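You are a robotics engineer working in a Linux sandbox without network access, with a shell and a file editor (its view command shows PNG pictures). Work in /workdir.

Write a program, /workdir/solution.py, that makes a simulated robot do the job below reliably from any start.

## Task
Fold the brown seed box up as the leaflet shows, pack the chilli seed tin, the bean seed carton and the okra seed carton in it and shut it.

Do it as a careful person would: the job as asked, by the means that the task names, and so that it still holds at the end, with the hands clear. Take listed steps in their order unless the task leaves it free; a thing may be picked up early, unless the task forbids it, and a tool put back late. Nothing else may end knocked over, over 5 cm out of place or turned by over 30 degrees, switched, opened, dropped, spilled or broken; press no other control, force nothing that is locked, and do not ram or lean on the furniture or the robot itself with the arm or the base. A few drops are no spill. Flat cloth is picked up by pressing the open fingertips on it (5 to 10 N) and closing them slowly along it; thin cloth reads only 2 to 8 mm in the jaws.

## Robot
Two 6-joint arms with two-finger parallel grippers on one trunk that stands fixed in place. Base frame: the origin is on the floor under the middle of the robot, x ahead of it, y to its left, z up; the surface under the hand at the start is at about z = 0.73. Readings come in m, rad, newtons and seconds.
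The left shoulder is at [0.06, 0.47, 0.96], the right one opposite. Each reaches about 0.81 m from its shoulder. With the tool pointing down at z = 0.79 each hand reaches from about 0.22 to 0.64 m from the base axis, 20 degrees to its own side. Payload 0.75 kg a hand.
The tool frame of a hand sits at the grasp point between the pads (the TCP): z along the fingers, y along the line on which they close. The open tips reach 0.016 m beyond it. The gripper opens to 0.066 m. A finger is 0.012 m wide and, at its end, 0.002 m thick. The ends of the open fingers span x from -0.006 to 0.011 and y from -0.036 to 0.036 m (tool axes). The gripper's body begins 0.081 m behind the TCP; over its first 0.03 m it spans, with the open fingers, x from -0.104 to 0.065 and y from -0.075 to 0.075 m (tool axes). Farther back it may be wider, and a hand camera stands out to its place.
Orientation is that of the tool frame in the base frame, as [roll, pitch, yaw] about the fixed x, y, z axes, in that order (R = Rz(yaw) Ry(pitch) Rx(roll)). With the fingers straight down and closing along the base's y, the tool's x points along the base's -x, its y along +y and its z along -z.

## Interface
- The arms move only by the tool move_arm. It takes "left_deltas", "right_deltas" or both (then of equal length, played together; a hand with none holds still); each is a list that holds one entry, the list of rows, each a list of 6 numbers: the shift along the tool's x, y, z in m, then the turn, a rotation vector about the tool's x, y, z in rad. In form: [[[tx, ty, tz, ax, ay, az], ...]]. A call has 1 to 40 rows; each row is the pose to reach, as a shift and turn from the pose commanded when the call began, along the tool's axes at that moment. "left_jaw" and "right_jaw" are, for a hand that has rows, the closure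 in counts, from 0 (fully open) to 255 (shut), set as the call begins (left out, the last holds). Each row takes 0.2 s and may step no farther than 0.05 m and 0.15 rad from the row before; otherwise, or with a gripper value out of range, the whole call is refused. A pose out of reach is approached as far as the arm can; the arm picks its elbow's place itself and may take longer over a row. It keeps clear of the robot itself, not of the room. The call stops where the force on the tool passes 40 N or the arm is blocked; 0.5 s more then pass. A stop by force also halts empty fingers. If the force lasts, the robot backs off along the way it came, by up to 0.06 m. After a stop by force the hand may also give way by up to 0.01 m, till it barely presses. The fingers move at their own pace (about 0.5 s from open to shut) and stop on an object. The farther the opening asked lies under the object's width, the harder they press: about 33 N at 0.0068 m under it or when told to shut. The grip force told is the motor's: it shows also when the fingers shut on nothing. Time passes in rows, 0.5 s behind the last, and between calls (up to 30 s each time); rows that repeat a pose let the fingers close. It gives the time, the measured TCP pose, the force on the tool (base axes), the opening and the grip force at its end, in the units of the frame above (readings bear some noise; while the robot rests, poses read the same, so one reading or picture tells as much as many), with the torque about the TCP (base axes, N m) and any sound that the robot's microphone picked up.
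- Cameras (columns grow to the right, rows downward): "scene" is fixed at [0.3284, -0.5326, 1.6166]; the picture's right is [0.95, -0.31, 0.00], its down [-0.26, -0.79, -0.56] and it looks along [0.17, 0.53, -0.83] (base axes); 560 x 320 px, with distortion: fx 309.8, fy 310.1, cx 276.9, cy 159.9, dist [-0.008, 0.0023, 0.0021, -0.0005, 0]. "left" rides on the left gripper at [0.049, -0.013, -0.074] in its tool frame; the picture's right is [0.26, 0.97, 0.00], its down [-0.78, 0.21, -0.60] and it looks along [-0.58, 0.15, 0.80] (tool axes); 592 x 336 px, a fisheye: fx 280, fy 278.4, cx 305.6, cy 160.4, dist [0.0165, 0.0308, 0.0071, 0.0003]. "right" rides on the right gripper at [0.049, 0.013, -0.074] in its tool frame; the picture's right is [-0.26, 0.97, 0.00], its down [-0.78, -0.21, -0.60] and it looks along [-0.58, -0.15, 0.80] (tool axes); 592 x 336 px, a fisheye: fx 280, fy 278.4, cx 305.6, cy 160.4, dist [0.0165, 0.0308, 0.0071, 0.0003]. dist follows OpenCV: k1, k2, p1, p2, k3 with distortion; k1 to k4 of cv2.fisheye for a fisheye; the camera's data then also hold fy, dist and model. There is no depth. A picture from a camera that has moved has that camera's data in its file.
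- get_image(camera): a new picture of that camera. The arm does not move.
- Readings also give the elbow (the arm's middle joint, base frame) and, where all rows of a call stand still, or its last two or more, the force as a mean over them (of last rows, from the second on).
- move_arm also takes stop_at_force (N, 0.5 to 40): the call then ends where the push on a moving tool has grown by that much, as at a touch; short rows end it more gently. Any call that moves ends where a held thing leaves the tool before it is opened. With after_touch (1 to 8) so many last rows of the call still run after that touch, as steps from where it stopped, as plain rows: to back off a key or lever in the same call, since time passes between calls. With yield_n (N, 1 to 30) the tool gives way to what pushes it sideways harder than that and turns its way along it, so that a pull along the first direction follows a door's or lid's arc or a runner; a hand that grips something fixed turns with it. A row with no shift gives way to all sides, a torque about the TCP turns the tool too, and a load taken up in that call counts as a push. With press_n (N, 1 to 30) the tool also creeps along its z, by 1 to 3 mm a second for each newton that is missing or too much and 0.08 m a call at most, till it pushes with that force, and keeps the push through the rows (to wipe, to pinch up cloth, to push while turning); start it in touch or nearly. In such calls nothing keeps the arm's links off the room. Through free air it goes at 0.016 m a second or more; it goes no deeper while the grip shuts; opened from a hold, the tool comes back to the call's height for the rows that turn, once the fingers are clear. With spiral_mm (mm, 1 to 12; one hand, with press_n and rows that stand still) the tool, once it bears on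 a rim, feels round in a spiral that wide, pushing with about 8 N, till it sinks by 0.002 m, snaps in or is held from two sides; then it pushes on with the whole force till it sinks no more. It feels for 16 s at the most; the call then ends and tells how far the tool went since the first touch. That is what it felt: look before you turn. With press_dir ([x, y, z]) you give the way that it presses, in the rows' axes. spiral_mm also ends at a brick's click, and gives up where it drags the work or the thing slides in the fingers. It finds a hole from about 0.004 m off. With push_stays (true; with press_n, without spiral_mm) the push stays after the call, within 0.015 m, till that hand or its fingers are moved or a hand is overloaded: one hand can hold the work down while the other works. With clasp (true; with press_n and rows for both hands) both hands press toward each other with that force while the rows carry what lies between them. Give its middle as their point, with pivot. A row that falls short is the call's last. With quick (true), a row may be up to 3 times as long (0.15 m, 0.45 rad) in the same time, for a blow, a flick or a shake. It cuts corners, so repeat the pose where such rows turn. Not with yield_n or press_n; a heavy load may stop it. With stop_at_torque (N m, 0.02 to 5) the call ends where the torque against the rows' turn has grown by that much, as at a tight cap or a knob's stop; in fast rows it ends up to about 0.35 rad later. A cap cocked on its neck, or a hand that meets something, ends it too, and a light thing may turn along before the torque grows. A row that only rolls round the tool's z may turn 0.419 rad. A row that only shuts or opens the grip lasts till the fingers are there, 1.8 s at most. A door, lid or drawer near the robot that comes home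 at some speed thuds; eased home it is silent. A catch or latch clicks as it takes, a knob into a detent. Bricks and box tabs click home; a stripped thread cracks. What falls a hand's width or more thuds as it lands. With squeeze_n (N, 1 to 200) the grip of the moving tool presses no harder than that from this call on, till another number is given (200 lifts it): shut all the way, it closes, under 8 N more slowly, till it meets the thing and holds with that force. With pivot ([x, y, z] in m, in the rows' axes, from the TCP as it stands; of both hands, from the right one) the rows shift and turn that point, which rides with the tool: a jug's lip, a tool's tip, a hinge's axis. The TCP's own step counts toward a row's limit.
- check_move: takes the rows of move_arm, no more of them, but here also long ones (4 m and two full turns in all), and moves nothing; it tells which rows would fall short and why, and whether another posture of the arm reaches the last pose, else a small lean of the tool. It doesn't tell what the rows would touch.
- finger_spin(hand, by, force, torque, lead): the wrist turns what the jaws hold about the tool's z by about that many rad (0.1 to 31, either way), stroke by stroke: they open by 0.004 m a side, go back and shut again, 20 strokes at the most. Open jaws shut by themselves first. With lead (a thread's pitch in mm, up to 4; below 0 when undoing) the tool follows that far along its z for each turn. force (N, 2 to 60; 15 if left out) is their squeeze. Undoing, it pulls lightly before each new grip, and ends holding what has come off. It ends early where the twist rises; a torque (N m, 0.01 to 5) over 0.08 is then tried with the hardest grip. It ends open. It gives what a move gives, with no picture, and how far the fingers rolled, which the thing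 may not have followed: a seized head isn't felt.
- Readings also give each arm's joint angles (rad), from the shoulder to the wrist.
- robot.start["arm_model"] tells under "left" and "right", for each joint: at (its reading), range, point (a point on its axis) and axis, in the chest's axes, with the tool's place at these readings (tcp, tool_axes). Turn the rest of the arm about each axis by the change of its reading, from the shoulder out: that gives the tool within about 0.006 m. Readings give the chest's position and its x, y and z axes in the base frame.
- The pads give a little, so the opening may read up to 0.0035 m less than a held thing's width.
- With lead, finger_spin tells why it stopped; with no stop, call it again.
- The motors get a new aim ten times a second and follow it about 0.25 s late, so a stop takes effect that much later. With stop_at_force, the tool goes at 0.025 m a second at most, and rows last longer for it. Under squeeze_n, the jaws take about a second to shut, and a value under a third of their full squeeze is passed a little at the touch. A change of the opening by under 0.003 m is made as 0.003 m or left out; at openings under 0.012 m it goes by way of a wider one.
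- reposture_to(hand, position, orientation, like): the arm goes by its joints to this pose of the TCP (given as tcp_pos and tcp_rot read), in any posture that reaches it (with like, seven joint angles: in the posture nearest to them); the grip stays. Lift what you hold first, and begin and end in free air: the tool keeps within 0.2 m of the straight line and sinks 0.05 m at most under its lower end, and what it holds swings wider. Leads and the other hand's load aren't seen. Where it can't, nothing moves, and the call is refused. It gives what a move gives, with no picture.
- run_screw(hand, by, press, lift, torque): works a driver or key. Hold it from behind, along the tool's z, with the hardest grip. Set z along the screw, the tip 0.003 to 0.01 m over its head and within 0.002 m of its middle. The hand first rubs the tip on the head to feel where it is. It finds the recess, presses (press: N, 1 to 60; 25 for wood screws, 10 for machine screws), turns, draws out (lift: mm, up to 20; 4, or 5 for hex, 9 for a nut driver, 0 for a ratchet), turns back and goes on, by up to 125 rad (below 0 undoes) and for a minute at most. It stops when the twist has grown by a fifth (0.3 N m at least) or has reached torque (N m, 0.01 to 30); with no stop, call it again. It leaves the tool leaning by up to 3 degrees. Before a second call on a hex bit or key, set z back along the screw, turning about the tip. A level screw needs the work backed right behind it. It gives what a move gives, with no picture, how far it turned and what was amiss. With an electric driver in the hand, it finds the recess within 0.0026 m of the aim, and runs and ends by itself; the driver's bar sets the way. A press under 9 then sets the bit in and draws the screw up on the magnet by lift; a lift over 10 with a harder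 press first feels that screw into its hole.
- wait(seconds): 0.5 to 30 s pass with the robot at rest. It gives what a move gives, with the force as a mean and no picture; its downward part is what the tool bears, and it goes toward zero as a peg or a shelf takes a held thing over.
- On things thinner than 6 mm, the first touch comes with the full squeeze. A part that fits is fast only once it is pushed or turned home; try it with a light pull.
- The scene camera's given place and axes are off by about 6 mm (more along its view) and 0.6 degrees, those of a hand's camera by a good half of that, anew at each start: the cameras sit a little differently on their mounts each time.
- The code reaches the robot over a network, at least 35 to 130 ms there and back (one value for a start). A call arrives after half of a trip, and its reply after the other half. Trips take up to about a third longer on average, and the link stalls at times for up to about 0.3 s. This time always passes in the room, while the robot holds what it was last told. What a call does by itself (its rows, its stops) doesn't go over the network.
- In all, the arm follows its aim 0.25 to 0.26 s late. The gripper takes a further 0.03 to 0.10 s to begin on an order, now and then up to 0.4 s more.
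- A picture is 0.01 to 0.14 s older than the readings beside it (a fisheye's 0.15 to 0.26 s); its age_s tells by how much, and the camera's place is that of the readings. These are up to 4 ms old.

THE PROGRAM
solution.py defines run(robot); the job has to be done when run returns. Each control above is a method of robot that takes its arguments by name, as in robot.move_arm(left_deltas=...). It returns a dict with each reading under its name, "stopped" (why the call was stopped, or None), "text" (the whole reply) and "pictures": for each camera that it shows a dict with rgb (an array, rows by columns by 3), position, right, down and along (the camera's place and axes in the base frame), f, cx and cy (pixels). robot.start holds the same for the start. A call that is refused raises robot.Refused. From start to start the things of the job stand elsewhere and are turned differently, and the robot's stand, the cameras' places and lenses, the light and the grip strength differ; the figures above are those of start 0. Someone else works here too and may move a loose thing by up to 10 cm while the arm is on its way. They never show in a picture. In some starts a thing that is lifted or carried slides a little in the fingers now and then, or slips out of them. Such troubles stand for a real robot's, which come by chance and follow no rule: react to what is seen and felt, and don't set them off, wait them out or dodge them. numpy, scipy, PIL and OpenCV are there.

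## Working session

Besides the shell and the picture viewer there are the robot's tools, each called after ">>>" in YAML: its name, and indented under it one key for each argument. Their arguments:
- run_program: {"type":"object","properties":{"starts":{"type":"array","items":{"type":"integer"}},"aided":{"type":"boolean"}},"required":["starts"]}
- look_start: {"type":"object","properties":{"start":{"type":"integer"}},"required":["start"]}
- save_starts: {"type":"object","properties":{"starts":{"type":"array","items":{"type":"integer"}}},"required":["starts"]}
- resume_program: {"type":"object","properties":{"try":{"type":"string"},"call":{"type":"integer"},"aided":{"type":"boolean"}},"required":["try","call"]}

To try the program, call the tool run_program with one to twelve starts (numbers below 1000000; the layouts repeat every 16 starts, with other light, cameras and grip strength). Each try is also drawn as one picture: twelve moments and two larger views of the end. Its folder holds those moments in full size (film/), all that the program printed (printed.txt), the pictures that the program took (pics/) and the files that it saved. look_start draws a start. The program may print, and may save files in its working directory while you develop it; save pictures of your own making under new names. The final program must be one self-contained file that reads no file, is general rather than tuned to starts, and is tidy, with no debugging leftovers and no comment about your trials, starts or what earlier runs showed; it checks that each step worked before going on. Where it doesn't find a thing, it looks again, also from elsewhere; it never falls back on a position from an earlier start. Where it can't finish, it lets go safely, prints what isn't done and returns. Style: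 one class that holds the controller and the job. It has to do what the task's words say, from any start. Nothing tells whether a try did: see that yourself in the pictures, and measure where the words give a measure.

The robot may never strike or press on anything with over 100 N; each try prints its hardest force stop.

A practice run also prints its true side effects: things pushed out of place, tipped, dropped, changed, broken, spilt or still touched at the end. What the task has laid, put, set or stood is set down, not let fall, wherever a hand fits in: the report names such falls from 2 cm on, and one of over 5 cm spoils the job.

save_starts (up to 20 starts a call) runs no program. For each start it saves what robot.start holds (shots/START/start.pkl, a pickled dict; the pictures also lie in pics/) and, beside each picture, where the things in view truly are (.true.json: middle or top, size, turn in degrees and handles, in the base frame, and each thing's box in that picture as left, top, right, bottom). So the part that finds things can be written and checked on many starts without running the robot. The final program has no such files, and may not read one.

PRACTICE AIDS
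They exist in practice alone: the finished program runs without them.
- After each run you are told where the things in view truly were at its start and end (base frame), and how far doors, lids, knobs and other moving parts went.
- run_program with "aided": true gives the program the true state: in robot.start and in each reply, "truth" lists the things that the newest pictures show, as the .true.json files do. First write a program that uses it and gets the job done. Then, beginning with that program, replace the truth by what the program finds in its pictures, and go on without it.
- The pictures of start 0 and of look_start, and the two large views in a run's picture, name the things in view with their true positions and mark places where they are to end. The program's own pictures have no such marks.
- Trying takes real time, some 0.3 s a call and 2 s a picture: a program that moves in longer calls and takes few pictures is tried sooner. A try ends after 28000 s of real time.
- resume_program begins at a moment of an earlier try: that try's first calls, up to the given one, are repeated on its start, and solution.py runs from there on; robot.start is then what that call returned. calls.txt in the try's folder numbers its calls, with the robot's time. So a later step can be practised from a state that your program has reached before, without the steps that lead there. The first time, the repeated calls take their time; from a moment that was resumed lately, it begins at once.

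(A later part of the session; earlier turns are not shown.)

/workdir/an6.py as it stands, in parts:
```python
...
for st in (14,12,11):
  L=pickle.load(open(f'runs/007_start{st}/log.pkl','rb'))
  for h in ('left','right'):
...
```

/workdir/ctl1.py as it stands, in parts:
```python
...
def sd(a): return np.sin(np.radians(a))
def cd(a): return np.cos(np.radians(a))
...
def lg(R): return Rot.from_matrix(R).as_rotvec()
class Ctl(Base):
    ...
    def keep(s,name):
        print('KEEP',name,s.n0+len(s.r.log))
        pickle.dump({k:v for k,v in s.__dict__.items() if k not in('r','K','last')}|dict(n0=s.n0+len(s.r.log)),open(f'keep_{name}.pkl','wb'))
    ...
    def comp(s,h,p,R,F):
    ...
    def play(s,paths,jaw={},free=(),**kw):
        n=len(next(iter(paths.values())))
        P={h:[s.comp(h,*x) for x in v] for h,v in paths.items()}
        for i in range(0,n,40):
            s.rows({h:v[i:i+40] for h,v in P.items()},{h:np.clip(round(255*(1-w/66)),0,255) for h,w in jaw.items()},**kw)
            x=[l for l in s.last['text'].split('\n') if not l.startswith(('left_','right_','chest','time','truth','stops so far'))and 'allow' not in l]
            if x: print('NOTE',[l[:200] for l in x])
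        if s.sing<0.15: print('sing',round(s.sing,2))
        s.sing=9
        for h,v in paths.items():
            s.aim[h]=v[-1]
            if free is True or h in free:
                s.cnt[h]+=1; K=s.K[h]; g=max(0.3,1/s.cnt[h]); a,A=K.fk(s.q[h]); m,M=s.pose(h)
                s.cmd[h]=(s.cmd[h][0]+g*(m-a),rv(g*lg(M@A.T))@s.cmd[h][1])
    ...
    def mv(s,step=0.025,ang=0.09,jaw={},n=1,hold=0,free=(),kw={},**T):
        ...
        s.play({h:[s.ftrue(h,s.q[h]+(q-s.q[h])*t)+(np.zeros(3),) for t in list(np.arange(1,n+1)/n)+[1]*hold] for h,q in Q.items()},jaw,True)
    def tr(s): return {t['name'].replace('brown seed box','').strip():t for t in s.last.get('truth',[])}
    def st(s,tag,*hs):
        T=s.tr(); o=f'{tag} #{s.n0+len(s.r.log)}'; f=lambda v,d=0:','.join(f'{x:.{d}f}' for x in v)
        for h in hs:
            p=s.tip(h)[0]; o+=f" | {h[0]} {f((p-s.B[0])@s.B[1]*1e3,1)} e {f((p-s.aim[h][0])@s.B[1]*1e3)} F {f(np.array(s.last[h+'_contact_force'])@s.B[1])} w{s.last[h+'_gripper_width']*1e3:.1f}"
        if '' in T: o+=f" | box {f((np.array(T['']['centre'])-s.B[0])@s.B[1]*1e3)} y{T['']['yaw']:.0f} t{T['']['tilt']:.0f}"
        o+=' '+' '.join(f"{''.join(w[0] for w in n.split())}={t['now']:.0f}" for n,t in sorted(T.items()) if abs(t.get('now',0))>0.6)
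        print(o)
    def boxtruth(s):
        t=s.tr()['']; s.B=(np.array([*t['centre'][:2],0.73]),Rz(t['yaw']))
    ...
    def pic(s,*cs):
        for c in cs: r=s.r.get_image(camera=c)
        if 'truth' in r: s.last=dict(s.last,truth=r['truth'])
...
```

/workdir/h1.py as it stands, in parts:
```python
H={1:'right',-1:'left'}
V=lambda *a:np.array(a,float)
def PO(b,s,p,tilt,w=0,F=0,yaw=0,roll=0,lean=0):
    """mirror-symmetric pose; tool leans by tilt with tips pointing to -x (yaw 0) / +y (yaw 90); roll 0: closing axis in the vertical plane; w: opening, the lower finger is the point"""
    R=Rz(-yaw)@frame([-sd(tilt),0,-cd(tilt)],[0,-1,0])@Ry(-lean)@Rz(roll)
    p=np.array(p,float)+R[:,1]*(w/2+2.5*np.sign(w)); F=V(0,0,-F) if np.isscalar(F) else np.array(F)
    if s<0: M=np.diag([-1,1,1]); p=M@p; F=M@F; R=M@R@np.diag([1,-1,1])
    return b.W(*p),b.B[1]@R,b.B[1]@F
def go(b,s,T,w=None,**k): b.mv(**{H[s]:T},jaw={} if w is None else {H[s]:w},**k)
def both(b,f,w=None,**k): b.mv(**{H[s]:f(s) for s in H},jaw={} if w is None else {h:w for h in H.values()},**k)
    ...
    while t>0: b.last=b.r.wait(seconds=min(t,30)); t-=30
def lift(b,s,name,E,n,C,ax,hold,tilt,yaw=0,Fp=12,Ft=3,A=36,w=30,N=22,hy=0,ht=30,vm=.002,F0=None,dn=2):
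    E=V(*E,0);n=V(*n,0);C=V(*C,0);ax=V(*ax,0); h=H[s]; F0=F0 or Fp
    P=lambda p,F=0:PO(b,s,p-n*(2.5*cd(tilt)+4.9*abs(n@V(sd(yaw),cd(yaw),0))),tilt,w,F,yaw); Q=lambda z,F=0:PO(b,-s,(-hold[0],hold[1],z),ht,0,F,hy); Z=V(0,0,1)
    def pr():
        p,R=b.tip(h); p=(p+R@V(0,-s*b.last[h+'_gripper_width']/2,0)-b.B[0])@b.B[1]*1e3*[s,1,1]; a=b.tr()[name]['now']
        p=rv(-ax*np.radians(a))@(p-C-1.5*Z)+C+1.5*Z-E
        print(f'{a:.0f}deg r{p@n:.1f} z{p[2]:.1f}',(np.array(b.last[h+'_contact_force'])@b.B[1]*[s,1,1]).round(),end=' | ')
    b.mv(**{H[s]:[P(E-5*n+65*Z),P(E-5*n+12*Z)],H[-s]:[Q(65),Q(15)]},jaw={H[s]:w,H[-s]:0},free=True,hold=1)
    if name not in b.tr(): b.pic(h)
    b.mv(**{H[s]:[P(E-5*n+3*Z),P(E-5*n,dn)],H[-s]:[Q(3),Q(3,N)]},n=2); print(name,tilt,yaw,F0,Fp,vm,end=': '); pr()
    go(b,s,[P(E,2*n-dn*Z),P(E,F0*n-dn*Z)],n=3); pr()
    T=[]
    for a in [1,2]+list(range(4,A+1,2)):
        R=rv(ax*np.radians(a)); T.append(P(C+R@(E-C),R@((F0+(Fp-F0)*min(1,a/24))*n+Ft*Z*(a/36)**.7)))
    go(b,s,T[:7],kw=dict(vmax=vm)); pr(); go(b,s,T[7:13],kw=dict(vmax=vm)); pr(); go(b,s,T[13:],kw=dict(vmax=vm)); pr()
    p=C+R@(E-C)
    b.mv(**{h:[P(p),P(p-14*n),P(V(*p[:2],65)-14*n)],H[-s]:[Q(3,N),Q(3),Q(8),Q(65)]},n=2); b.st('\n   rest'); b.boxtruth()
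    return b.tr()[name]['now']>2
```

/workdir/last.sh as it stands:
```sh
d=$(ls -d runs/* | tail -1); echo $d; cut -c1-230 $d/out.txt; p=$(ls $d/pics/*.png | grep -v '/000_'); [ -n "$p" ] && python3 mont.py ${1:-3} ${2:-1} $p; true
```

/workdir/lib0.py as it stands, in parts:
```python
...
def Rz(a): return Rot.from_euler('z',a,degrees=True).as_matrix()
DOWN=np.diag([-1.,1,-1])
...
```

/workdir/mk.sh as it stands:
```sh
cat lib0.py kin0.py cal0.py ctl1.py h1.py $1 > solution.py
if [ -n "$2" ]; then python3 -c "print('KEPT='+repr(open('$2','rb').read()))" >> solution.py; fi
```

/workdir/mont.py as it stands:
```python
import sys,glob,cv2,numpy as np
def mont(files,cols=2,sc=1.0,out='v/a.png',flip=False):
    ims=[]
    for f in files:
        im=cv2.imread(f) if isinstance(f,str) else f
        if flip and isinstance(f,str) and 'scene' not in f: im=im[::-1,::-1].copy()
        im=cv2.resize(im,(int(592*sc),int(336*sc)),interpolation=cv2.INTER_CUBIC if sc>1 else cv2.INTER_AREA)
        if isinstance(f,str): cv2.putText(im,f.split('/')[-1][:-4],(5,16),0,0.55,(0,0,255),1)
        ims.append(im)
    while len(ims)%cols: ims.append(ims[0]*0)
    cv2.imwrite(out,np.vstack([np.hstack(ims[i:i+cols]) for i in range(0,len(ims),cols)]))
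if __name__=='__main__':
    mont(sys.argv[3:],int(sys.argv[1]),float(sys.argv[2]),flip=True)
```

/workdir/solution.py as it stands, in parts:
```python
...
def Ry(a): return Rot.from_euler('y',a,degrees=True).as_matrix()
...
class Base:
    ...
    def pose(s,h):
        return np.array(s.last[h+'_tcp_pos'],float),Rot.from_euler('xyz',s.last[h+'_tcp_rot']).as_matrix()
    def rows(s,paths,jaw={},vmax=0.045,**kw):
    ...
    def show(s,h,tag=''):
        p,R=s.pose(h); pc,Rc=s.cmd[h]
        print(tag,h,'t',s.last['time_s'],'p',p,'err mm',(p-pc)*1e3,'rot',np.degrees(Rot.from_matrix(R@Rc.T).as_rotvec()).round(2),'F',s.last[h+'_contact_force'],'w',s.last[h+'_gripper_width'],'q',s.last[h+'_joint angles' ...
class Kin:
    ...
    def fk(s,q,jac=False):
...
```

>>> resume_program:
  try: "runs/017_start14"
  call: 43
  aided: true

```text
start 14: the program ran to its end; ended at 507 s after 42 calls; force stops 0; side effects: none; picture: runs/018_start14/film.png
truly, at the start (base frame, m): brown seed box middle [0.358, -0.017, 0.731], turned -88.0 degrees; chilli seed tin middle [0.395, 0.308, 0.74], turned -80.0 degrees; brown seed box inside top [0.359, -0.017, 0.733], turned -88.0 degrees; bean seed carton middle [0.352, -0.334, 0.74], turned -68.0 degrees; okra seed carton middle [0.45, -0.311, 0.74], turned -93.0 degrees; brown seed box left front ear middle [0.257, 0.096, 0.731], turned to -0.0 degrees (shut 90.0, open 0.0); brown seed box front wall middle [0.262, -0.02, 0.731], turned to -0.0 degrees (shut 90.0, open 0.0); brown seed box left side middle [0.354, 0.099, 0.731], turned to 0.0 degrees (shut 90.0, open 0.0); brown seed box wall top middle [0.234, -0.021, 0.731], turned to -0.0 degrees (shut 90.0, open 0.0); brown seed box inner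 wall middle [0.208, -0.021, 0.731], turned to -0.0 degrees (shut 90.0, open 0.0); brown seed box left back ear middle [0.449, 0.101, 0.731], turned to 0.0 degrees (shut 90.0, open 0.0); brown seed box right side middle [0.361, -0.133, 0.731], turned to 0.0 degrees (shut 90.0, open 0.0); brown seed box back wall middle [0.453, -0.014, 0.731], turned to -0.0 degrees (shut 90.0, open 0.0); brown seed box right front ear middle [0.264, -0.135, 0.731], turned to -0.0 degrees (shut 90.0, open 0.0); brown seed box right back ear middle [0.456, -0.13, 0.731], turned to 0.0 degrees (shut 90.0, open 0.0); brown seed box left lid wing middle [0.544, 0.093, 0.731], turned to 0.0 degrees (shut 90.0, open 0.0)
truly, at the end (base frame, m): brown seed box middle [0.369, 0.006, 0.732], turned -90.0 degrees; chilli seed tin middle [0.395, 0.308, 0.74], turned -80.0 degrees; brown seed box inside top [0.371, 0.006, 0.733], turned -90.0 degrees; bean seed carton middle [0.352, -0.334, 0.74], turned -68.0 degrees; okra seed carton middle [0.45, -0.311, 0.74], turned -93.0 degrees; brown seed box left side middle [0.369, 0.121, 0.734], turned to 4.8 degrees (shut 90.0, open 0.0); brown seed box right side middle [0.368, -0.101, 0.75], turned to 49.4 degrees (shut 90.0, open 0.0); brown seed box front wall middle [0.273, 0.006, 0.732], turned to 0.0 degrees (shut 90.0, open 0.0); brown seed box right front ear middle [0.271, -0.101, 0.75], turned to -0.5 degrees (shut 90.0, open 0.0); brown seed box left front ear middle [0.272, 0.122, 0.734], turned to 0.0 degrees (shut 90.0, open 0.0); brown seed box left back ear middle [0.465, 0.121, 0.734], turned to 0.0 degrees (shut 90.0, open 0.0); brown seed box back wall middle [0.465, 0.005, 0.731], turned to -0.0 degrees (shut 90.0, open 0.0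); brown seed box right back ear middle [0.464, -0.102, 0.75], turned to -0.6 degrees (shut 90.0, open 0.0); brown seed box wall top middle [0.246, 0.006, 0.732], turned to -0.0 degrees (shut 90.0, open 0.0); brown seed box inner wall middle [0.219, 0.007, 0.732], turned to -0.0 degrees (shut 90.0, open 0.0); brown seed box lid middle [0.555, 0.005, 0.731], turned to 0.0 degrees (shut 90.0, open 0.0)
truly, parts that move: brown seed box left front ear turns from 90 (shut) to 0 (open) degrees: -0 at the start, -0 to -0 on the way, 0 at the end; brown seed box front wall turns from 90 (shut) to 0 (open) degrees: -0 at the start, -0 to -0 on the way, 0 at the end; brown seed box left side turns from 90 (shut) to 0 (open) degrees: 0 at the start, 0 to 20.3 on the way, 4.8 at the end; brown seed box wall top turns from 90 (shut) to 0 (open) degrees: -0 at the start, -0 to -0 on the way, -0 at the end; brown seed box inner wall turns from 90 (shut) to 0 (open) degrees: -0 at the start, -0 to -0 on the way, -0 at the end; brown seed box left back ear turns from 90 (shut) to 0 (open) degrees: 0 at the start, 0 to 0 on the way, 0 at the end; brown seed box right side turns from 90 (shut) to 0 (open) degrees: 0 at the start, 0 to 140 on the way, 49.4 at the end; brown seed box back wall turns from 90 (shut) to 0 (open) degrees: -0 at the start, -0 to -0 on the way, -0 at the end
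```

```bash
cd /workdir && sh last.sh 2 0.8
```

```text
runs/018_start14
50 #6 | r 108.4,-0.0,38.9 e -0,-0,3 F 5,0,-9 w20.6 | box 0,0,1 y-89 t0 ls=6 rs=54
in #7 | r 56.6,-1.5,35.3 e -2,-2,3 F 9,-5,11 w19.7 | box 0,0,1 y-89 t0 ls=6 rbe=-1 rfe=-1 rs=135
  rest #8 | box 0,0,1 y-89 t0 ls=6 rbe=-1 rfe=-1 rs=56
in #9 | r 55.6,-2.3,34.2 e -3,-2,2 F 11,-6,11 w19.9 | box 0,0,1 y-89 t0 ls=6 rbe=-4 rfe=-4 rs=137
 10s #10 | r 54.4,-2.2,33.0 e -4,-2,0 F 7,-5,8 w20.2 | box 0,0,1 y-89 t0 ls=6 rbe=-10 rfe=-10 rs=139
  rest #11 | box 0,0,1 y-89 t0 ls=6 rs=66
in #12 | r 55.9,-3.4,34.2 e -3,-3,2 F 10,-6,10 w19.9 | box 0,0,1 y-89 t0 ls=6 rbe=-3 rfe=-3 rs=136
 20s #13 | r 54.2,-3.3,32.9 e -4,-3,0 F 5,-3,7 w19.9 | box -1,1,1 y-88 t0 ls=6 rbe=-10 rfe=-10 rs=139
  rest #14 | box -1,1,1 y-88 t0 ls=6 rs=66
in #15 | r 56.1,-3.3,34.0 e -3,-3,1 F 10,-8,12 w19.9 | box -1,1,1 y-88 t0 ls=6 rbe=-3 rfe=-3 rs=136
 30s #16 | r 53.9,-2.7,32.2 e -5,-3,-0 F 5,-2,8 w19.9 | box -1,1,1 y-88 t0 ls=6 rbe=-10 rfe=-10 rs=140
  rest #17 | box -1,1,1 y-88 t0 ls=6 rs=66
in #18 | r 56.0,-3.2,33.2 e -3,-3,1 F 11,-9,10 w19.9 | box -1,1,1 y-88 t0 ls=6 rbe=-3 rfe=-3 rs=136
 60s #20 | r 54.0,-2.3,31.3 e -5,-2,-1 F 3,-1,6 w19.9 | box -2,1,1 y-88 t0 ls=6 rbe=-11 rfe=-11 rs=140
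  rest #21 | box -2,2,1 y-88 t0 ls=6 rs=66
in #22 | r 56.2,-3.7,33.5 e -2,-4,1 F 9,-7,10 w19.9 | box -2,2,1 y-88 t0 ls=6 rbe=-2 rfe=-2 rs=135
 120s #26 | r 53.7,-2.3,31.8 e -5,-2,-1 F 2,-0,7 w19.7 | box -3,2,1 y-88 t0 ls=6 rbe=-10 rfe=-10 rs=139
  rest #27 | box -3,2,1 y-88 t0 ls=6 rs=67
rest #28 | box -2,3,2 y-88 t0 ls=6 rs=67
50 #32 | l -104.7,-2.0,42.3 e 4,-2,6 F -1,-0,-8 w19.9 | box -22,5,1 y-90 t0 ls=5 rs=30
in #33 | l -56.9,-6.4,30.2 e 2,-6,-2 F -9,-6,5 w19.9 | box -22,5,1 y-90 t0 ls=5 rs=30
 30s #34 | l -55.4,-5.9,28.3 e 3,-6,-4 F -2,-2,2 w19.9 | box -22,6,1 y-90 t0 ls=5 rs=29
  rest #35 | box -22,6,1 y-90 t0 ls=5 rs=29
in #36 | l -57.6,-5.6,29.7 e 1,-6,-3 F -8,-7,5 w19.9 | box -22,6,1 y-90 t0 ls=5 rs=29
 30s #37 | l -56.4,-5.6,27.8 e 2,-6,-5 F -1,-1,2 w19.9 | box -23,6,1 y-90 t0 ls=5 rs=29
  rest #38 | box -23,6,1 y-90 t0 ls=5 rs=29
rest #39 | box -23,6,2 y-90 t0 ls=5 rs=49
end #42 | box 0,0,2 y-90 t0 ls=5 rs=49
KEEP b 42
```

```bash
cd /workdir && cat > geo.py <<'E'
def _rect(x,y0,y1): return [(-x,y0),(x,y0),(x,y1),(-x,y1)]
PAN={'base':(None,None,None,_rect(91.5,-71.5,71.5)),
 'front wall':('base',(0,-71.5),(-1,0),_rect(89,-119.5,-71.5)),
 'wall top':('front wall',(0,-119.5),(-1,0),_rect(88.2,-126.5,-119.5)),
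 'inner wall':('wall top',(0,-126.5),(-1,0),_rect(88.2,-171,-126.5)),
 'back wall':('base',(0,71.5),(1,0),_rect(89,71.5,119.5)),
 'lid':('back wall',(0,119.5),(1,0),_rect(87,119.5,252.5)),
 'lid flap':('lid',(0,252.5),(1,0),[(-82,252.5),(82,252.5),(70.5,292.5),(-70.5,292.5)])}
for _s,_n in((1,'right '),(-1,'left ')):
    _m=lambda P:[(x*_s,y) for x,y in P][::_s]
    PAN[_n+'side']=('base',(91.5*_s,0),(0,-_s),_m([(91.5,-68),(138.7,-68),(138.7,68),(91.5,68)]))
    PAN[_n+'front ear']=(_n+'side',(0,-68),(-1,0),_m([(94,-126.7),(127.5,-126.7),(138.7,-106.5),(138.7,-68),(94,-68)]))
    PAN[_n+'back ear']=(_n+'side',(0,68),(1,0),_m([(94,68),(138.7,68),(138.7,103),(127.5,124.6),(94,124.6)]))
    PAN[_n+'lid wing']=('lid',(87*_s,0),(0,-_s),_m([(87,126),(96,126.5),(106,135),(115.6,147.5),(126.3,170),(126.3,231),(87,246.5)]))
def frames(ang):
    T={'base':(np.eye(3),np.zeros(3))}
    for n,(par,c,ax,_) in PAN.items():
        if par:
            R,t=T[par]; Q=Rot.from_rotvec(np.r_[ax,0]*np.radians(ang.get(n,0))).as_matrix(); c=np.r_[c,1.5]
            T[n]=(R@Q,t+R@(c-Q@c))
    return T
def _box(x,y,d,st=6):
    g=np.stack(np.meshgrid(*[np.linspace(a,b,max(2,int(abs(b-a)/st)+1)) for a,b in(x,y,d)],indexing='ij'),-1).reshape(-1,3); return g*[1,1,-1]
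def gripper(w):
    G={'rail':_box((-28,22),(-75,75),(97,127),4),'cam':_box((20,62),(-25,25),(90,127),4),'dummy':_box((-107,-25),(-25,25),(97,127),4),'wrist':_box((-35,30),(-35,35),(127,240),10)}
    for s in(1,-1):
        G['f+' if s>0 else 'f-']=np.array([(x,s*(w/2+y),-d) for d in np.arange(0,97,2.5) for x in np.linspace(-4.9-.344*min(d,62),4.9+.213*min(d,70),2+int(d/10)) for y in(.09*min(d,60),2.5+.39*min(d,60))])
    return G
def touches(T,p,R,w,m=1.0):
    out=set()
    for g,P in gripper(w).items():
        X=p+P@R.T
        if X[:,2].min()<(-3 if g[0]=='f' else 22): out.add(f'{g}:z')
        for n,(Q,t) in T.items():
            L=(X-t)@Q; L=L[np.abs(L[:,2]-1.5)<1.5+m]
            if len(L):
                A=np.array(PAN[n][3]);D=np.roll(A,-1,0)-A;D/=np.linalg.norm(D,axis=1)[:,None]
                if (((L[:,None,1]-A[:,1])*D[:,0]-(L[:,None,0]-A[:,0])*D[:,1])>-m).all(1).any(): out.add(g+':'+''.join(x[0] for x in n.split()))
    return out
import functools
gripper=functools.lru_cache(None)(gripper)
E
python3 - <<'E'
s=open('ctl1.py').read()
s=s.replace("        P={h:[s.comp(h,*x) for x in v] for h,v in paths.items()}\n","        P={h:[s.comp(h,*x) for x in v] for h,v in paths.items()}\n        if hasattr(s.r._r,'dry'): s.r._r.dry(s,paths,jaw)\n")
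s=s.replace("    def tr(s): return {t['name'].replace('brown seed box','').strip():t for t in s.last.get('truth',[])}","    def tr(s):\n        s.TR=getattr(s,'TR',{})|{t['name'].replace('brown seed box','').strip():t for t in s.last.get('truth',[])}; return s.TR\n    def say(s,**a):\n        if hasattr(s.r._r,'dry'): s.r._r.set(a)")
s=s.replace("        T=s.tr(); o=","        if hasattr(s.r._r,'dry'): return print('--',tag)\n        T=s.tr(); o=")
open('ctl1.py','w').write(s)
E
sed -i 's/ctl1.py h1.py/ctl1.py geo.py h1.py/' mk.sh
cat > dry.py <<'E'
"""dry run of solution.py: reach, singularity, contacts.  usage: dry.py run_dir call"""
import sys,pickle,os,numpy as np
from scipy.spatial import cKDTree
G={}; exec(open('solution.py').read(),G); Rot=G['Rot']
L=pickle.load(open(sys.argv[1]+'/log.pkl','rb')); k=int(sys.argv[2]) if len(sys.argv)>2 else len(L['log'])
st=dict(L['start']); TR={t['name']:t for t in st['truth']}
for n,a,o in L['log'][:k]: st.update(o); TR.update({t['name']:t for t in o.get('truth',[])})
st['truth']=list(TR.values()); st['text']='time'; st['stopped']=None
short=lambda n:''.join(w[0] for w in n.replace('brown seed box','').split())
class R:
    start=st; Refused=Exception; w={'left':round(st['left_gripper_width']*1e3),'right':round(st['right_gripper_width']*1e3)}
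    def set(s,a):
        for n,t in TR.items():
            if short(n) in a: t['now']=a[short(n)]
    def dry(s,b,paths,jaw):
        s.b=b; s.w.update(jaw); T=G['frames']({n.replace('brown seed box ',''):t.get('now',0) for n,t in TR.items()}); hit={h:set() for h in paths}; gap=999
        for i in range(len(next(iter(paths.values())))):
            X={}
            for h in s.w:
                p,Q,_=paths[h][i] if h in paths else b.aim[h]; p=(p-b.B[0])@b.B[1]*1e3; Q=b.B[1].T@Q
                if h in paths: hit[h]|=G['touches'](T,p,Q,s.w[h])
                X[h]=p+np.vstack(list(G['gripper'](s.w[h]).values()))[::3]@Q.T
                W=b.B[0]+X[h]@b.B[1].T*1e-3
                if h in paths and ((W[:,0]<0.19)&(W[:,2]<0.84)).any(): hit[h].add('BODY')
            gap=min(gap,cKDTree(X['left']).query(X['right'],distance_upper_bound=30)[0].min())
        o=' '.join(f'{h[0]}[{" ".join(sorted(v))}]' for h,v in hit.items() if v)+(f' GAP {gap:.0f}' if gap<30 else '')
        if o: print('    ',o)
    def move_arm(s,**a):
        o=dict(st)
        for h in s.w:
            q=s.b.q[h]; p,Q=s.b.K[h].fk(q); o[h+'_tcp_pos']=p; o[h+'_tcp_rot']=Rot.from_matrix(Q).as_euler('xyz'); o[h+'_joint angles']=np.insert(q,2,0); o[h+'_gripper_width']=s.w[h]*1e-3
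        s.o=o; return o
    def wait(s,**a): return s.o
    def get_image(s,**a): return {}
    def check_move(s,**a): return {'text':''}
os.makedirs('/tmp/dry',exist_ok=True); os.chdir('/tmp/dry'); G['run'](R()); print(open('out.txt').read())
E
cat > e7.py <<'E'
def exp(b):
    b.boxtruth()
    both(b,lambda s:PO(b,s,(100,100,110),30),0); both(b,lambda s:PO(b,s,(100,0,100),30),0,free=True,hold=1)
    for s in H:
        h=H[s]; Q=lambda z,F=0:PO(b,-s,(-10,0,z),27,0,F,10); P=lambda x,z,F=0,t=40:PO(b,s,(x,0,z),t,30,F)
        b.mv(**{h:[P(150,75),P(146,12)],H[-s]:[Q(75),Q(15)]},jaw={h:30,H[-s]:0},free=True,hold=1)
        b.mv(**{h:[P(146,3),P(146,0,1)],H[-s]:[Q(3),Q(3,16)]},n=2); b.pic(h)
        A=lambda a,r=36:P(91.5+r*cd(a)+4*sd(a),r*sd(a),Ry(-a)@V(0,0,5*(a/90)**.7))
        go(b,s,[P(136,0),P(135,5),A(20,42),A(35,40),A(50,38)]+[A(a) for a in(65,80,95,110)],n=2); b.st('110',h,H[-s])
        b.mv(**{h:[P(110,34),P(125,45),P(140,75)],H[-s]:[Q(3),Q(8),Q(75)]},n=2); b.say(**{h[0]+'s':55}); b.st('rest'); b.boxtruth()
    both(b,lambda s:[PO(b,s,(140,0,75),30),PO(b,s,(135,0,25),30)],0,free=True,hold=1)
    b.keep('a')
    arc=lambda s:[PO(b,s,(91.5+36*cd(a)+4*sd(a),0,1.5+36*sd(a)-3*cd(a)),30,0,Ry(-a)@V(0,0,6*(a-45)/90)) for a in range(45,136,10)]
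    for T in (0,5,10,20,30,60):
        both(b,arc,hold=1); b.st('in','right')
        if T: wait(b,T); b.st(f' {T}s','left')
        both(b,lambda s:arc(s)[::-1],hold=1); b.st('  rest')
    both(b,lambda s:PO(b,s,(135,0,80),30),60); b.pic('left','right'); b.st('end')
    b.keep('b')
E
sh mk.sh e7.py; time python3 dry.py runs/017_start14 | uniq | head -30
```

```text
     l[f+:b f-:b]
     r[f-:rs]
-- 110
     l[f+:b f-:b]
-- rest
     r[f+:b f-:b]
     l[f+:ls]
-- 110
     r[f+:b f-:b]
-- rest
KEEP a 13
     r[f+:rs f-:rs] l[f+:ls f-:ls]
-- in
     r[f+:rs f-:rs] l[f+:ls f-:ls]
--   rest
     r[f+:rs f-:rs] l[f+:ls f-:ls]
-- in
--  5s
     r[f+:rs f-:rs] l[f+:ls f-:ls]
--   rest
     r[f+:rs f-:rs] l[f+:ls f-:ls]
-- in
--  10s
     r[f+:rs f-:rs] l[f+:ls f-:ls]
--   rest
     r[f+:rs f-:rs] l[f+:ls f-:ls]
-- in
--  20s
     r[f+:rs f-:rs] l[f+:ls f-:ls]
--   rest
real	0m2.404s
user	0m2.189s
sys	0m0.156s
```

>>> resume_program:
  try: "runs/017_start14"
  call: 43
  aided: true

```text
start 14: the program ran to its end; ended at 107 s after 0 calls; force stops 0; side effects: none; picture: runs/019_start14/film.png
truly, at the start (base frame, m): brown seed box middle [0.358, -0.017, 0.731], turned -88.0 degrees; chilli seed tin middle [0.395, 0.308, 0.74], turned -80.0 degrees; brown seed box inside top [0.359, -0.017, 0.733], turned -88.0 degrees; bean seed carton middle [0.352, -0.334, 0.74], turned -68.0 degrees; okra seed carton middle [0.45, -0.311, 0.74], turned -93.0 degrees; brown seed box left front ear middle [0.257, 0.096, 0.731], turned to -0.0 degrees (shut 90.0, open 0.0); brown seed box front wall middle [0.262, -0.02, 0.731], turned to -0.0 degrees (shut 90.0, open 0.0); brown seed box left side middle [0.354, 0.099, 0.731], turned to 0.0 degrees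 (shut 90.0, open 0.0); brown seed box wall top middle [0.234, -0.021, 0.731], turned to -0.0 degrees (shut 90.0, open 0.0); brown seed box inner wall middle [0.208, -0.021, 0.731], turned to -0.0 degrees (shut 90.0, open 0.0); brown seed box left back ear middle [0.449, 0.101, 0.731], turned to 0.0 degrees (shut 90.0, open 0.0); brown seed box right side middle [0.361, -0.133, 0.731], turned to 0.0 degrees (shut 90.0, open 0.0); brown seed box back wall middle [0.453, -0.014, 0.731], turned to -0.0 degrees (shut 90.0, open 0.0); brown seed box right front ear middle [0.264, -0.135, 0.731], turned to -0.0 degrees (shut 90.0, open 0.0); brown seed box right back ear middle [0.456, -0.13, 0.731], turned to 0.0 degrees (shut 90.0, open 0.0); brown seed box left lid wing middle [0.544, 0.093, 0.731], turned to 0.0 degrees (shut 90.0, open 0.0)
truly, at the end (base frame, m): brown seed box middle [0.361, -0.019, 0.732], turned -89.0 degrees; chilli seed tin middle [0.395, 0.308, 0.74], turned -80.0 degrees; brown seed box inside top [0.363, -0.019, 0.733], turned -89.0 degrees; bean seed carton middle [0.352, -0.334, 0.74], turned -68.0 degrees; okra seed carton middle [0.45, -0.311, 0.74], turned -93.0 degrees; brown seed box lid middle [0.548, -0.015, 0.732], turned to 0.0 degrees (shut 90.0, open 0.0); brown seed box left lid wing middle [0.548, 0.09, 0.732], turned to 0.5 degrees (shut 90.0, open 0.0); brown seed box lid flap middle [0.633, -0.013, 0.732], turned to 0.0 degrees (shut 90.0, open 0.0); brown seed box back wall middle [0.457, -0.017, 0.732], turned to -0.0 degrees (shut 90.0, open 0.0); brown seed box right lid wing middle [0.553, -0.12, 0.733], turned to 3.6 degrees (shut 90.0, open 0.0); brown seed box left back ear middle [0.454, 0.098, 0.734], turned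 to 0.0 degrees (shut 90.0, open 0.0); brown seed box right back ear middle [0.459, -0.132, 0.737], turned to 0.0 degrees (shut 90.0, open 0.0); brown seed box left side middle [0.359, 0.096, 0.734], turned to 5.7 degrees (shut 90.0, open 0.0); brown seed box right side middle [0.364, -0.134, 0.737], turned to 13.1 degrees (shut 90.0, open 0.0); box leaflet middle [0.82, -0.029, 0.867], turned -93.0 degrees; brown seed box front wall middle [0.266, -0.022, 0.732], turned to 0.0 degrees (shut 90.0, open 0.0)
truly, parts that move: brown seed box left front ear turns from 90 (shut) to 0 (open) degrees: -0 at the start, -0 to -0 on the way, -0 at the end; brown seed box front wall turns from 90 (shut) to 0 (open) degrees: -0 at the start, -0 to -0 on the way, 0 at the end; brown seed box left side turns from 90 (shut) to 0 (open) degrees: 0 at the start, 0 to 5.7 on the way, 5.7 at the end; brown seed box wall top turns from 90 (shut) to 0 (open) degrees: -0 at the start, -0 to -0 on the way, -0 at the end; brown seed box inner wall turns from 90 (shut) to 0 (open) degrees: -0 at the start, -0 to -0 on the way, -0 at the end; brown seed box left back ear turns from 90 (shut) to 0 (open) degrees: 0 at the start, 0 to 0 on the way, 0 at the end; brown seed box right side turns from 90 (shut) to 0 (open) degrees: 0 at the start, 0 to 13.1 on the way, 13.1 at the end; brown seed box back wall turns from 90 (shut) to 0 (open) degrees: -0 at the start, -0 to -0 on the way, -0 at the end
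```

```bash
cd /workdir && sh last.sh 2 0.8
```

```text
runs/019_start14
Traceback (most recent call last):
  File "solution.py", line 189, in run
    try: exp(b)
         ~~~^^^
  File "solution.py", line 265, in exp
    both(b,lambda s:PO(b,s,(100,100,110),30),0); both(b,lambda s:PO(b,s,(100,0,100),30),0,free=True,hold=1)
    ~~~~^^^^^^^^^^^^^^^^^^^^^^^^^^^^^^^^^^^^^^^
  File "solution.py", line 242, in both
    def both(b,f,w=None,**k): b.mv(**{H[s]:f(s) for s in H},jaw={} if w is None else {h:w for h in H.values()},**k)
                              ~~~~^^^^^^^^^^^^^^^^^^^^^^^^^^^^^^^^^^^^^^^^^^^^^^^^^^^^^^^^^^^^^^^^^^^^^^^^^^^^^^^^^
  File "solution.py", line 150, in mv
    s.play({h:v+v[-1:]*hold for h,v in P.items()},jaw,free,**kw)
    ~~~~~~^^^^^^^^^^^^^^^^^^^^^^^^^^^^^^^^^^^^^^^^^^^^^^^^^^^^^^
TypeError: Robot.__getattr__.<locals>.call() takes 0 positional arguments but 3 were given
ls: cannot access 'runs/019_start14/pics/*.png': No such file or directory
```

```bash
cd /workdir && sed -i "s/hasattr(s.r._r,'dry')/'DRY' in globals()/g" ctl1.py && sed -i "s/^G={};/G={'DRY':1};/" dry.py && sh mk.sh e7.py
```

```text
(no output)
```

>>> resume_program:
  try: "runs/017_start14"
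  call: 43
  aided: true

```text
start 14: the program ran to its end; ended at 297 s after 34 calls; force stops 0; side effects: none; picture: runs/020_start14/film.png
truly, at the start (base frame, m): brown seed box middle [0.358, -0.017, 0.731], turned -88.0 degrees; chilli seed tin middle [0.395, 0.308, 0.74], turned -80.0 degrees; brown seed box inside top [0.359, -0.017, 0.733], turned -88.0 degrees; bean seed carton middle [0.352, -0.334, 0.74], turned -68.0 degrees; okra seed carton middle [0.45, -0.311, 0.74], turned -93.0 degrees; brown seed box left front ear middle [0.257, 0.096, 0.731], turned to -0.0 degrees (shut 90.0, open 0.0); brown seed box front wall middle [0.262, -0.02, 0.731], turned to -0.0 degrees (shut 90.0, open 0.0); brown seed box left side middle [0.354, 0.099, 0.731], turned to 0.0 degrees (shut 90.0, open 0.0); brown seed box wall top middle [0.234, -0.021, 0.731], turned to -0.0 degrees (shut 90.0, open 0.0); brown seed box inner wall middle [0.208, -0.021, 0.731], turned to -0.0 degrees (shut 90.0, open 0.0); brown seed box left back ear middle [0.449, 0.101, 0.731], turned to 0.0 degrees (shut 90.0, open 0.0); brown seed box right side middle [0.361, -0.133, 0.731], turned to 0.0 degrees (shut 90.0, open 0.0); brown seed box back wall middle [0.453, -0.014, 0.731], turned to -0.0 degrees (shut 90.0, open 0.0); brown seed box right front ear middle [0.264, -0.135, 0.731], turned to -0.0 degrees (shut 90.0, open 0.0); brown seed box right back ear middle [0.456, -0.13, 0.731], turned to 0.0 degrees (shut 90.0, open 0.0); brown seed box left lid wing middle [0.544, 0.093, 0.731], turned to 0.0 degrees (shut 90.0, open 0.0)
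truly, at the end (base frame, m): brown seed box middle [0.359, -0.019, 0.732], turned -88.0 degrees; chilli seed tin middle [0.395, 0.308, 0.74], turned -80.0 degrees; brown seed box inside top [0.36, -0.019, 0.733], turned -88.0 degrees; bean seed carton middle [0.352, -0.334, 0.74], turned -68.0 degrees; okra seed carton middle [0.45, -0.311, 0.74], turned -93.0 degrees; brown seed box left side middle [0.356, 0.076, 0.755], turned to 81.6 degrees (shut 90.0, open 0.0); brown seed box right side middle [0.362, -0.114, 0.755], turned to 82.2 degrees (shut 90.0, open 0.0); brown seed box left back ear middle [0.451, 0.079, 0.755], turned to -1.0 degrees (shut 90.0, open 0.0); brown seed box right back ear middle [0.457, -0.111, 0.755], turned to -0.9 degrees (shut 90.0, open 0.0); brown seed box right front ear middle [0.265, -0.118, 0.755], turned to -0.9 degrees (shut 90.0, open 0.0); brown seed box left front ear middle [0.258, 0.073, 0.755], turned to -1.1 degrees (shut 90.0, open 0.0); brown seed box back wall middle [0.455, -0.016, 0.732], turned to 0.0 degrees (shut 90.0, open 0.0); brown seed box front wall middle [0.263, -0.022, 0.732], turned to 0.0 degrees (shut 90.0, open 0.0); brown seed box left lid wing middle [0.544, 0.092, 0.732], turned to 0.5 degrees (shut 90.0, open 0.0); brown seed box right lid wing middle [0.551, -0.118, 0.733], turned to 3.7 degrees (shut 90.0, open 0.0); brown seed box wall top middle [0.236, -0.023, 0.732], turned to -0.1 degrees (shut 90.0, open 0.0)
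truly, parts that move: brown seed box left front ear turns from 90 (shut) to 0 (open) degrees: -0 at the start, -3.4 to -0 on the way, -1.1 at the end; brown seed box front wall turns from 90 (shut) to 0 (open) degrees: -0 at the start, -0 to -0 on the way, 0 at the end; brown seed box left side turns from 90 (shut) to 0 (open) degrees: 0 at the start, 0 to 137 on the way, 81.6 at the end; brown seed box wall top turns from 90 (shut) to 0 (open) degrees: -0 at the start, -0.1 to -0 on the way, -0.1 at the end; brown seed box inner wall turns from 90 (shut) to 0 (open) degrees: -0 at the start, -0 to -0 on the way, -0 at the end; brown seed box left back ear turns from 90 (shut) to 0 (open) degrees: 0 at the start, -3.6 to 0 on the way, -1 at the end; brown seed box right side turns from 90 (shut) to 0 (open) degrees: 0 at the start, 0 to 137.9 on the way, 82.2 at the end; brown seed box back wall turns from 90 (shut) to 0 (open) degrees: -0 at the start, -0 to -0 on the way, 0 at the end
```

```bash
cd /workdir && sh last.sh 2 0.8
```

```text
runs/020_start14
110 #6 | r 68.0,-2.1,47.2 e -2,-2,2 F 12,-7,6 w30.2 | l 9.5,-2.9,2.3 e -1,-3,-1 F 5,4,15 w0.0 | box -1,0,1 y-89 t0 ls=6 rlw=4 rs=109
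rest #7 | box -1,0,2 y-89 t0 ls=6 rlw=4 rs=53
110 #11 | l -67.9,-2.1,45.6 e 2,-2,0 F -12,-7,5 w30.2 | r -8.8,-1.1,2.8 e 1,-1,-0 F 5,-1,16 w0.0 | box 0,0,1 y-89 t0 ls=109 rlw=4 rs=53
rest #12 | box 1,1,2 y-89 t0 ls=53 rlw=4 rs=53
KEEP a 13
in #14 | r 68.3,0.2,28.7 e -1,0,-0 F 9,-3,7 w0.0 | box 1,-0,1 y-89 t0 ls=132 rlw=4 rs=133
  rest #15 | box 1,-0,2 y-89 t0 ls=67 rlw=4 rs=68
in #16 | r 68.0,-0.1,29.1 e -1,-0,-0 F 9,-6,7 w0.0 | box 1,-2,1 y-89 t0 ls=132 rlw=4 rs=133
 5s #17 | l -67.2,-2.5,28.3 e 2,-3,-1 F -8,-5,6 w0.0 | box 1,-2,1 y-89 t0 ls=133 rbe=-1 rlw=4 rs=135
  rest #18 | box 1,-2,2 y-89 t0 ls=78 rbe=-1 rfe=-1 rlw=4 rs=79
in #19 | r 66.7,-1.0,28.5 e -2,-1,-1 F 11,-9,7 w0.0 | box 1,-3,1 y-89 t0 ls=132 rbe=-1 rfe=-1 rlw=4 rs=135
 10s #20 | l -66.0,-0.6,28.4 e 3,-1,-1 F -6,-4,6 w0.0 | box -0,-2,1 y-89 t0 ls=134 rbe=-3 rfe=-2 rlw=4 rs=136
  rest #21 | box -0,-3,2 y-89 t0 ls=80 rbe=-1 rfe=-1 rlw=4 rs=81
in #22 | r 67.5,-1.0,28.5 e -1,-1,-1 F 9,-6,8 w0.0 | box -0,-3,1 y-89 t0 ls=134 rbe=-1 rfe=-1 rlw=4 rs=134
 20s #23 | l -65.2,-1.8,27.4 e 4,-2,-2 F -5,-2,6 w0.0 | box -0,-3,1 y-89 t0 lbe=-2 lfe=-2 ls=136 rbe=-3 rfe=-3 rlw=4 rs=137
  rest #24 | box -0,-3,2 y-89 t0 lbe=-1 lfe=-1 ls=81 rbe=-1 rfe=-1 rlw=4 rs=81
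in #25 | r 66.2,-0.7,28.2 e -3,-1,-1 F 11,-9,8 w0.0 | box -0,-4,1 y-89 t0 lbe=-1 lfe=-1 ls=133 rbe=-1 rfe=-1 rlw=4 rs=135
 30s #26 | l -65.9,-2.5,27.2 e 3,-3,-2 F -4,-1,4 w0.0 | box -0,-4,1 y-88 t0 lbe=-2 lfe=-2 ls=136 rbe=-5 rfe=-5 rlw=4 rs=138
  rest #27 | box -0,-3,2 y-89 t0 lbe=-1 lfe=-1 ls=81 rbe=-1 rfe=-1 rlw=4 rs=82
in #28 | r 66.6,-1.2,28.4 e -2,-1,-1 F 10,-9,6 w0.0 | box -0,-4,1 y-89 t0 lbe=-1 lfe=-1 ls=132 rbe=-1 rfe=-1 rlw=4 rs=135
 60s #30 | l -65.6,-0.7,27.3 e 3,-1,-2 F -3,-0,5 w0.0 | box -0,-3,1 y-88 t0 lbe=-4 lfe=-3 ls=137 rbe=-5 rfe=-5 rlw=4 rs=138
  rest #31 | box -0,-3,2 y-88 t0 lbe=-1 lfe=-1 ls=82 rbe=-1 rfe=-1 rlw=4 rs=82
end #34 | box -0,-3,2 y-88 t0 lbe=-1 lfe=-1 ls=82 rbe=-1 rfe=-1 rlw=4 rs=82
KEEP b 34
```

```bash
cd /workdir && python3 - <<'E'
s=open('h1.py').read()
s=s.replace("F0=None,dn=2):","F0=None,dn=2,lean=0):").replace("tilt,w,F,yaw); Q=","tilt,w,F,yaw,lean=lean); Q=").replace("PO(b,s,p-n*(2.5","PO(b,s,p+V(0,0,4.9*abs(sd(lean)))-n*(2.5").replace("65*Z","75*Z").replace("Q(65)","Q(75)").replace("p[:2],65)","p[:2],75)")
open('h1.py','w').write(s)
E
cat > e8.py <<'E'
def ear(b,s,e,A=150):
    h=H[s]
    def P(a,z,F=0,r=42):
        d=V(-sd(a),e*cd(a),0); n=V(-cd(a),-e*sd(a),0)
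        return PO(b,s,V(94,68*e,z)+r*d-n*(1.5+5*abs(sd(a))+2.5*max(0,cd(a))),12,-45,F*n)
    Q=lambda z,F=0:PO(b,-s,(25,-25*e,z),22,0,F,0)
    b.mv(**{h:[P(-35,85),P(-35,22)],H[-s]:[Q(75),Q(15)]},jaw={h:50,H[-s]:0},free=True,hold=1)
    go(b,-s,[Q(3),Q(3,14)],n=2)
    arc=[P(a,22,2*max(a,0)/150) for a in range(-15,A+1,15)]
    go(b,s,arc); wait(b,5); b.pic(h); b.st('ear',h,H[-s]); b.say(**{h[0]+'bf'[e<0]+'e':90})
    b.mv(**{h:[P(130,22),P(105,24),P(80,30),P(70,85)],H[-s]:[Q(3,14),Q(3,14),Q(3),Q(8),Q(75)]},n=2); b.st(' rest'); b.boxtruth()
def exp(b):
    b.boxtruth()
    for s in H:
        for e in (-1,1): ear(b,s,e)
    b.keep('a')
    lift(b,1,'front wall',(88.2,-150),(-1,0),(0,-78),(-1,0),(-10,-45),12,lean=-18,F0=8,Fp=10,Ft=3,A=36,ht=22)
    b.pic('right','left')
    b.keep('b')
E
sh mk.sh e8.py runs/020_start14/keep_b.pkl; time python3 dry.py runs/020_start14 | uniq | head -50
```

```text
     l[f+:b f-:b]
     r[f+:rfe]
-- ear
     r[f+:rfe] l[f+:b f-:b]
--  rest
     l[f+:b f-:b]
     r[f+:rbe]
-- ear
     r[f+:rbe] l[f+:b f-:b]
--  rest
     r[f+:b f-:b]
     l[BODY f-:lfe]
-- ear
     l[f-:lfe] r[f+:b f-:b]
--  rest
     r[f+:b f-:b]
     l[f-:lbe]
-- ear
     l[f-:lbe] r[f+:b f-:b]
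--  rest
KEEP a 58
      GAP 20
     r[BODY] l[f+:b f-:b] GAP 20
front wall 12 0 8 10 0.002: 0deg r-5.0 z2.0 [-5.  8. -7.] |      r[BODY f-:iw] GAP 18
0deg r-0.0 z2.0 [-5.  8. -7.] |      r[BODY f-:iw] GAP 18
0deg r-0.0 z17.0 [-5.  8. -7.] |       GAP 17
0deg r-0.0 z31.3 [-5.  8. -7.] |       GAP 13
0deg r-0.0 z44.4 [-5.  8. -7.] |      l[f+:b f-:b] GAP 13
-- 
   rest
KEEP b 67

real	0m2.483s
user	0m2.037s
sys	0m0.142s
```

```bash
cd /workdir && cat >> e8.py <<'E'
    for roll in (0,90,180):
      for x in (0.17,0.19,0.21,0.23,0.25,0.27,0.29):
        R=Rz(roll)@DOWN; p0,R0=b.cmd['right']
        rows=[list(map(float,np.r_[R0.T@(V(x,-0.16,z)-p0),lg(R0.T@R)])) for z in np.arange(0.88,0.72,-0.005)]
        import re
        t=b.r.check_move(right_deltas=[rows])['text']; m=re.search(r'rows? (\d+)',t)
        print(roll,x,m and round(0.885-0.005*int(m[1]),3),t[:100] if x==0.17 else '',end=' | ')
      print()
E
sh mk.sh e8.py runs/020_start14/keep_b.pkl; tail -3 runs/020_start14/calls.txt
```

```text
75 296.7 s move_arm
76 296.8 s get_image
77 296.9 s get_image
```

>>> resume_program:
  try: "runs/020_start14"
  call: 77
  aided: true

```text
start 14: the program ran to its end; ended at 380 s after 54 calls; force stops 1, the hardest at 40 N; side effects: none; picture: runs/021_start14/film.png
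truly, at the start (base frame, m): brown seed box middle [0.358, -0.017, 0.731], turned -88.0 degrees; chilli seed tin middle [0.395, 0.308, 0.74], turned -80.0 degrees; brown seed box inside top [0.359, -0.017, 0.733], turned -88.0 degrees; bean seed carton middle [0.352, -0.334, 0.74], turned -68.0 degrees; okra seed carton middle [0.45, -0.311, 0.74], turned -93.0 degrees; brown seed box left front ear middle [0.257, 0.096, 0.731], turned to -0.0 degrees (shut 90.0, open 0.0); brown seed box front wall middle [0.262, -0.02, 0.731], turned to -0.0 degrees (shut 90.0, open 0.0); brown seed box left side middle [0.354, 0.099, 0.731], turned to 0.0 degrees (shut 90.0, open 0.0); brown seed box wall top middle [0.234, -0.021, 0.731], turned to -0.0 degrees (shut 90.0, open 0.0); brown seed box inner wall middle [0.208, -0.021, 0.731], turned to -0.0 degrees (shut 90.0, open 0.0); brown seed box left back ear middle [0.449, 0.101, 0.731], turned to 0.0 degrees (shut 90.0, open 0.0); brown seed box right side middle [0.361, -0.133, 0.731], turned to 0.0 degrees (shut 90.0, open 0.0); brown seed box back wall middle [0.453, -0.014, 0.731], turned to -0.0 degrees (shut 90.0, open 0.0); brown seed box right front ear middle [0.264, -0.135, 0.731], turned to -0.0 degrees (shut 90.0, open 0.0); brown seed box right back ear middle [0.456, -0.13, 0.731], turned to 0.0 degrees (shut 90.0, open 0.0); brown seed box left lid wing middle [0.544, 0.093, 0.731], turned to 0.0 degrees (shut 90.0, open 0.0)
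truly, at the end (base frame, m): brown seed box middle [0.363, 0.021, 0.732], turned -97.0 degrees; chilli seed tin middle [0.395, 0.308, 0.74], turned -80.0 degrees; brown seed box inside top [0.364, 0.021, 0.733], turned -97.0 degrees; bean seed carton middle [0.352, -0.334, 0.74], turned -68.0 degrees; okra seed carton middle [0.45, -0.311, 0.74], turned -93.0 degrees; brown seed box right front ear middle [0.255, -0.066, 0.754], turned to 1.0 degrees (shut 90.0, open 0.0); brown seed box front wall middle [0.268, 0.032, 0.732], turned to 0.5 degrees (shut 90.0, open 0.0); brown seed box left side middle [0.374, 0.115, 0.755], turned to 81.9 degrees (shut 90.0, open 0.0); brown seed box wall top middle [0.24, 0.035, 0.732], turned to -0.0 degrees (shut 90.0, open 0.0); brown seed box inner wall middle [0.214, 0.039, 0.732], turned to 0.9 degrees (shut 90.0, open 0.0); brown seed box right side middle [0.351, -0.078, 0.754], turned to 70.6 degrees (shut 90.0, open 0.0); brown seed box left front ear middle [0.277, 0.127, 0.755], turned to -0.9 degrees (shut 90.0, open 0.0); brown seed box back wall middle [0.458, 0.01, 0.732], turned to -0.1 degrees (shut 90.0, open 0.0); brown seed box right back ear middle [0.446, -0.082, 0.757], turned to 16.0 degrees (shut 90.0, open 0.0); brown seed box left back ear middle [0.468, 0.105, 0.755], turned to -0.7 degrees (shut 90.0, open 0.0); brown seed box lid middle [0.548, -0.001, 0.732], turned to 0.0 degrees (shut 90.0, open 0.0)
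truly, parts that move: brown seed box left front ear turns from 90 (shut) to 0 (open) degrees: -0 at the start, -3.4 to -0 on the way, -0.9 at the end; brown seed box front wall turns from 90 (shut) to 0 (open) degrees: -0 at the start, -0 to 2 on the way, 0.5 at the end; brown seed box left side turns from 90 (shut) to 0 (open) degrees: 0 at the start, 0 to 137 on the way, 81.9 at the end; brown seed box wall top turns from 90 (shut) to 0 (open) degrees: -0 at the start, -0.3 to 1.2 on the way, -0 at the end; brown seed box inner wall turns from 90 (shut) to 0 (open) degrees: -0 at the start, -0 to 1.1 on the way, 0.9 at the end; brown seed box left back ear turns from 90 (shut) to 0 (open) degrees: 0 at the start, -3.6 to 0 on the way, -0.7 at the end; brown seed box right side turns from 90 (shut) to 0 (open) degrees: 0 at the start, 0 to 137.9 on the way, 70.6 at the end; brown seed box back wall turns from 90 (shut) to 0 (open) degrees: -0 at the start, -8 to -0 on the way, -0.1 at the end
```

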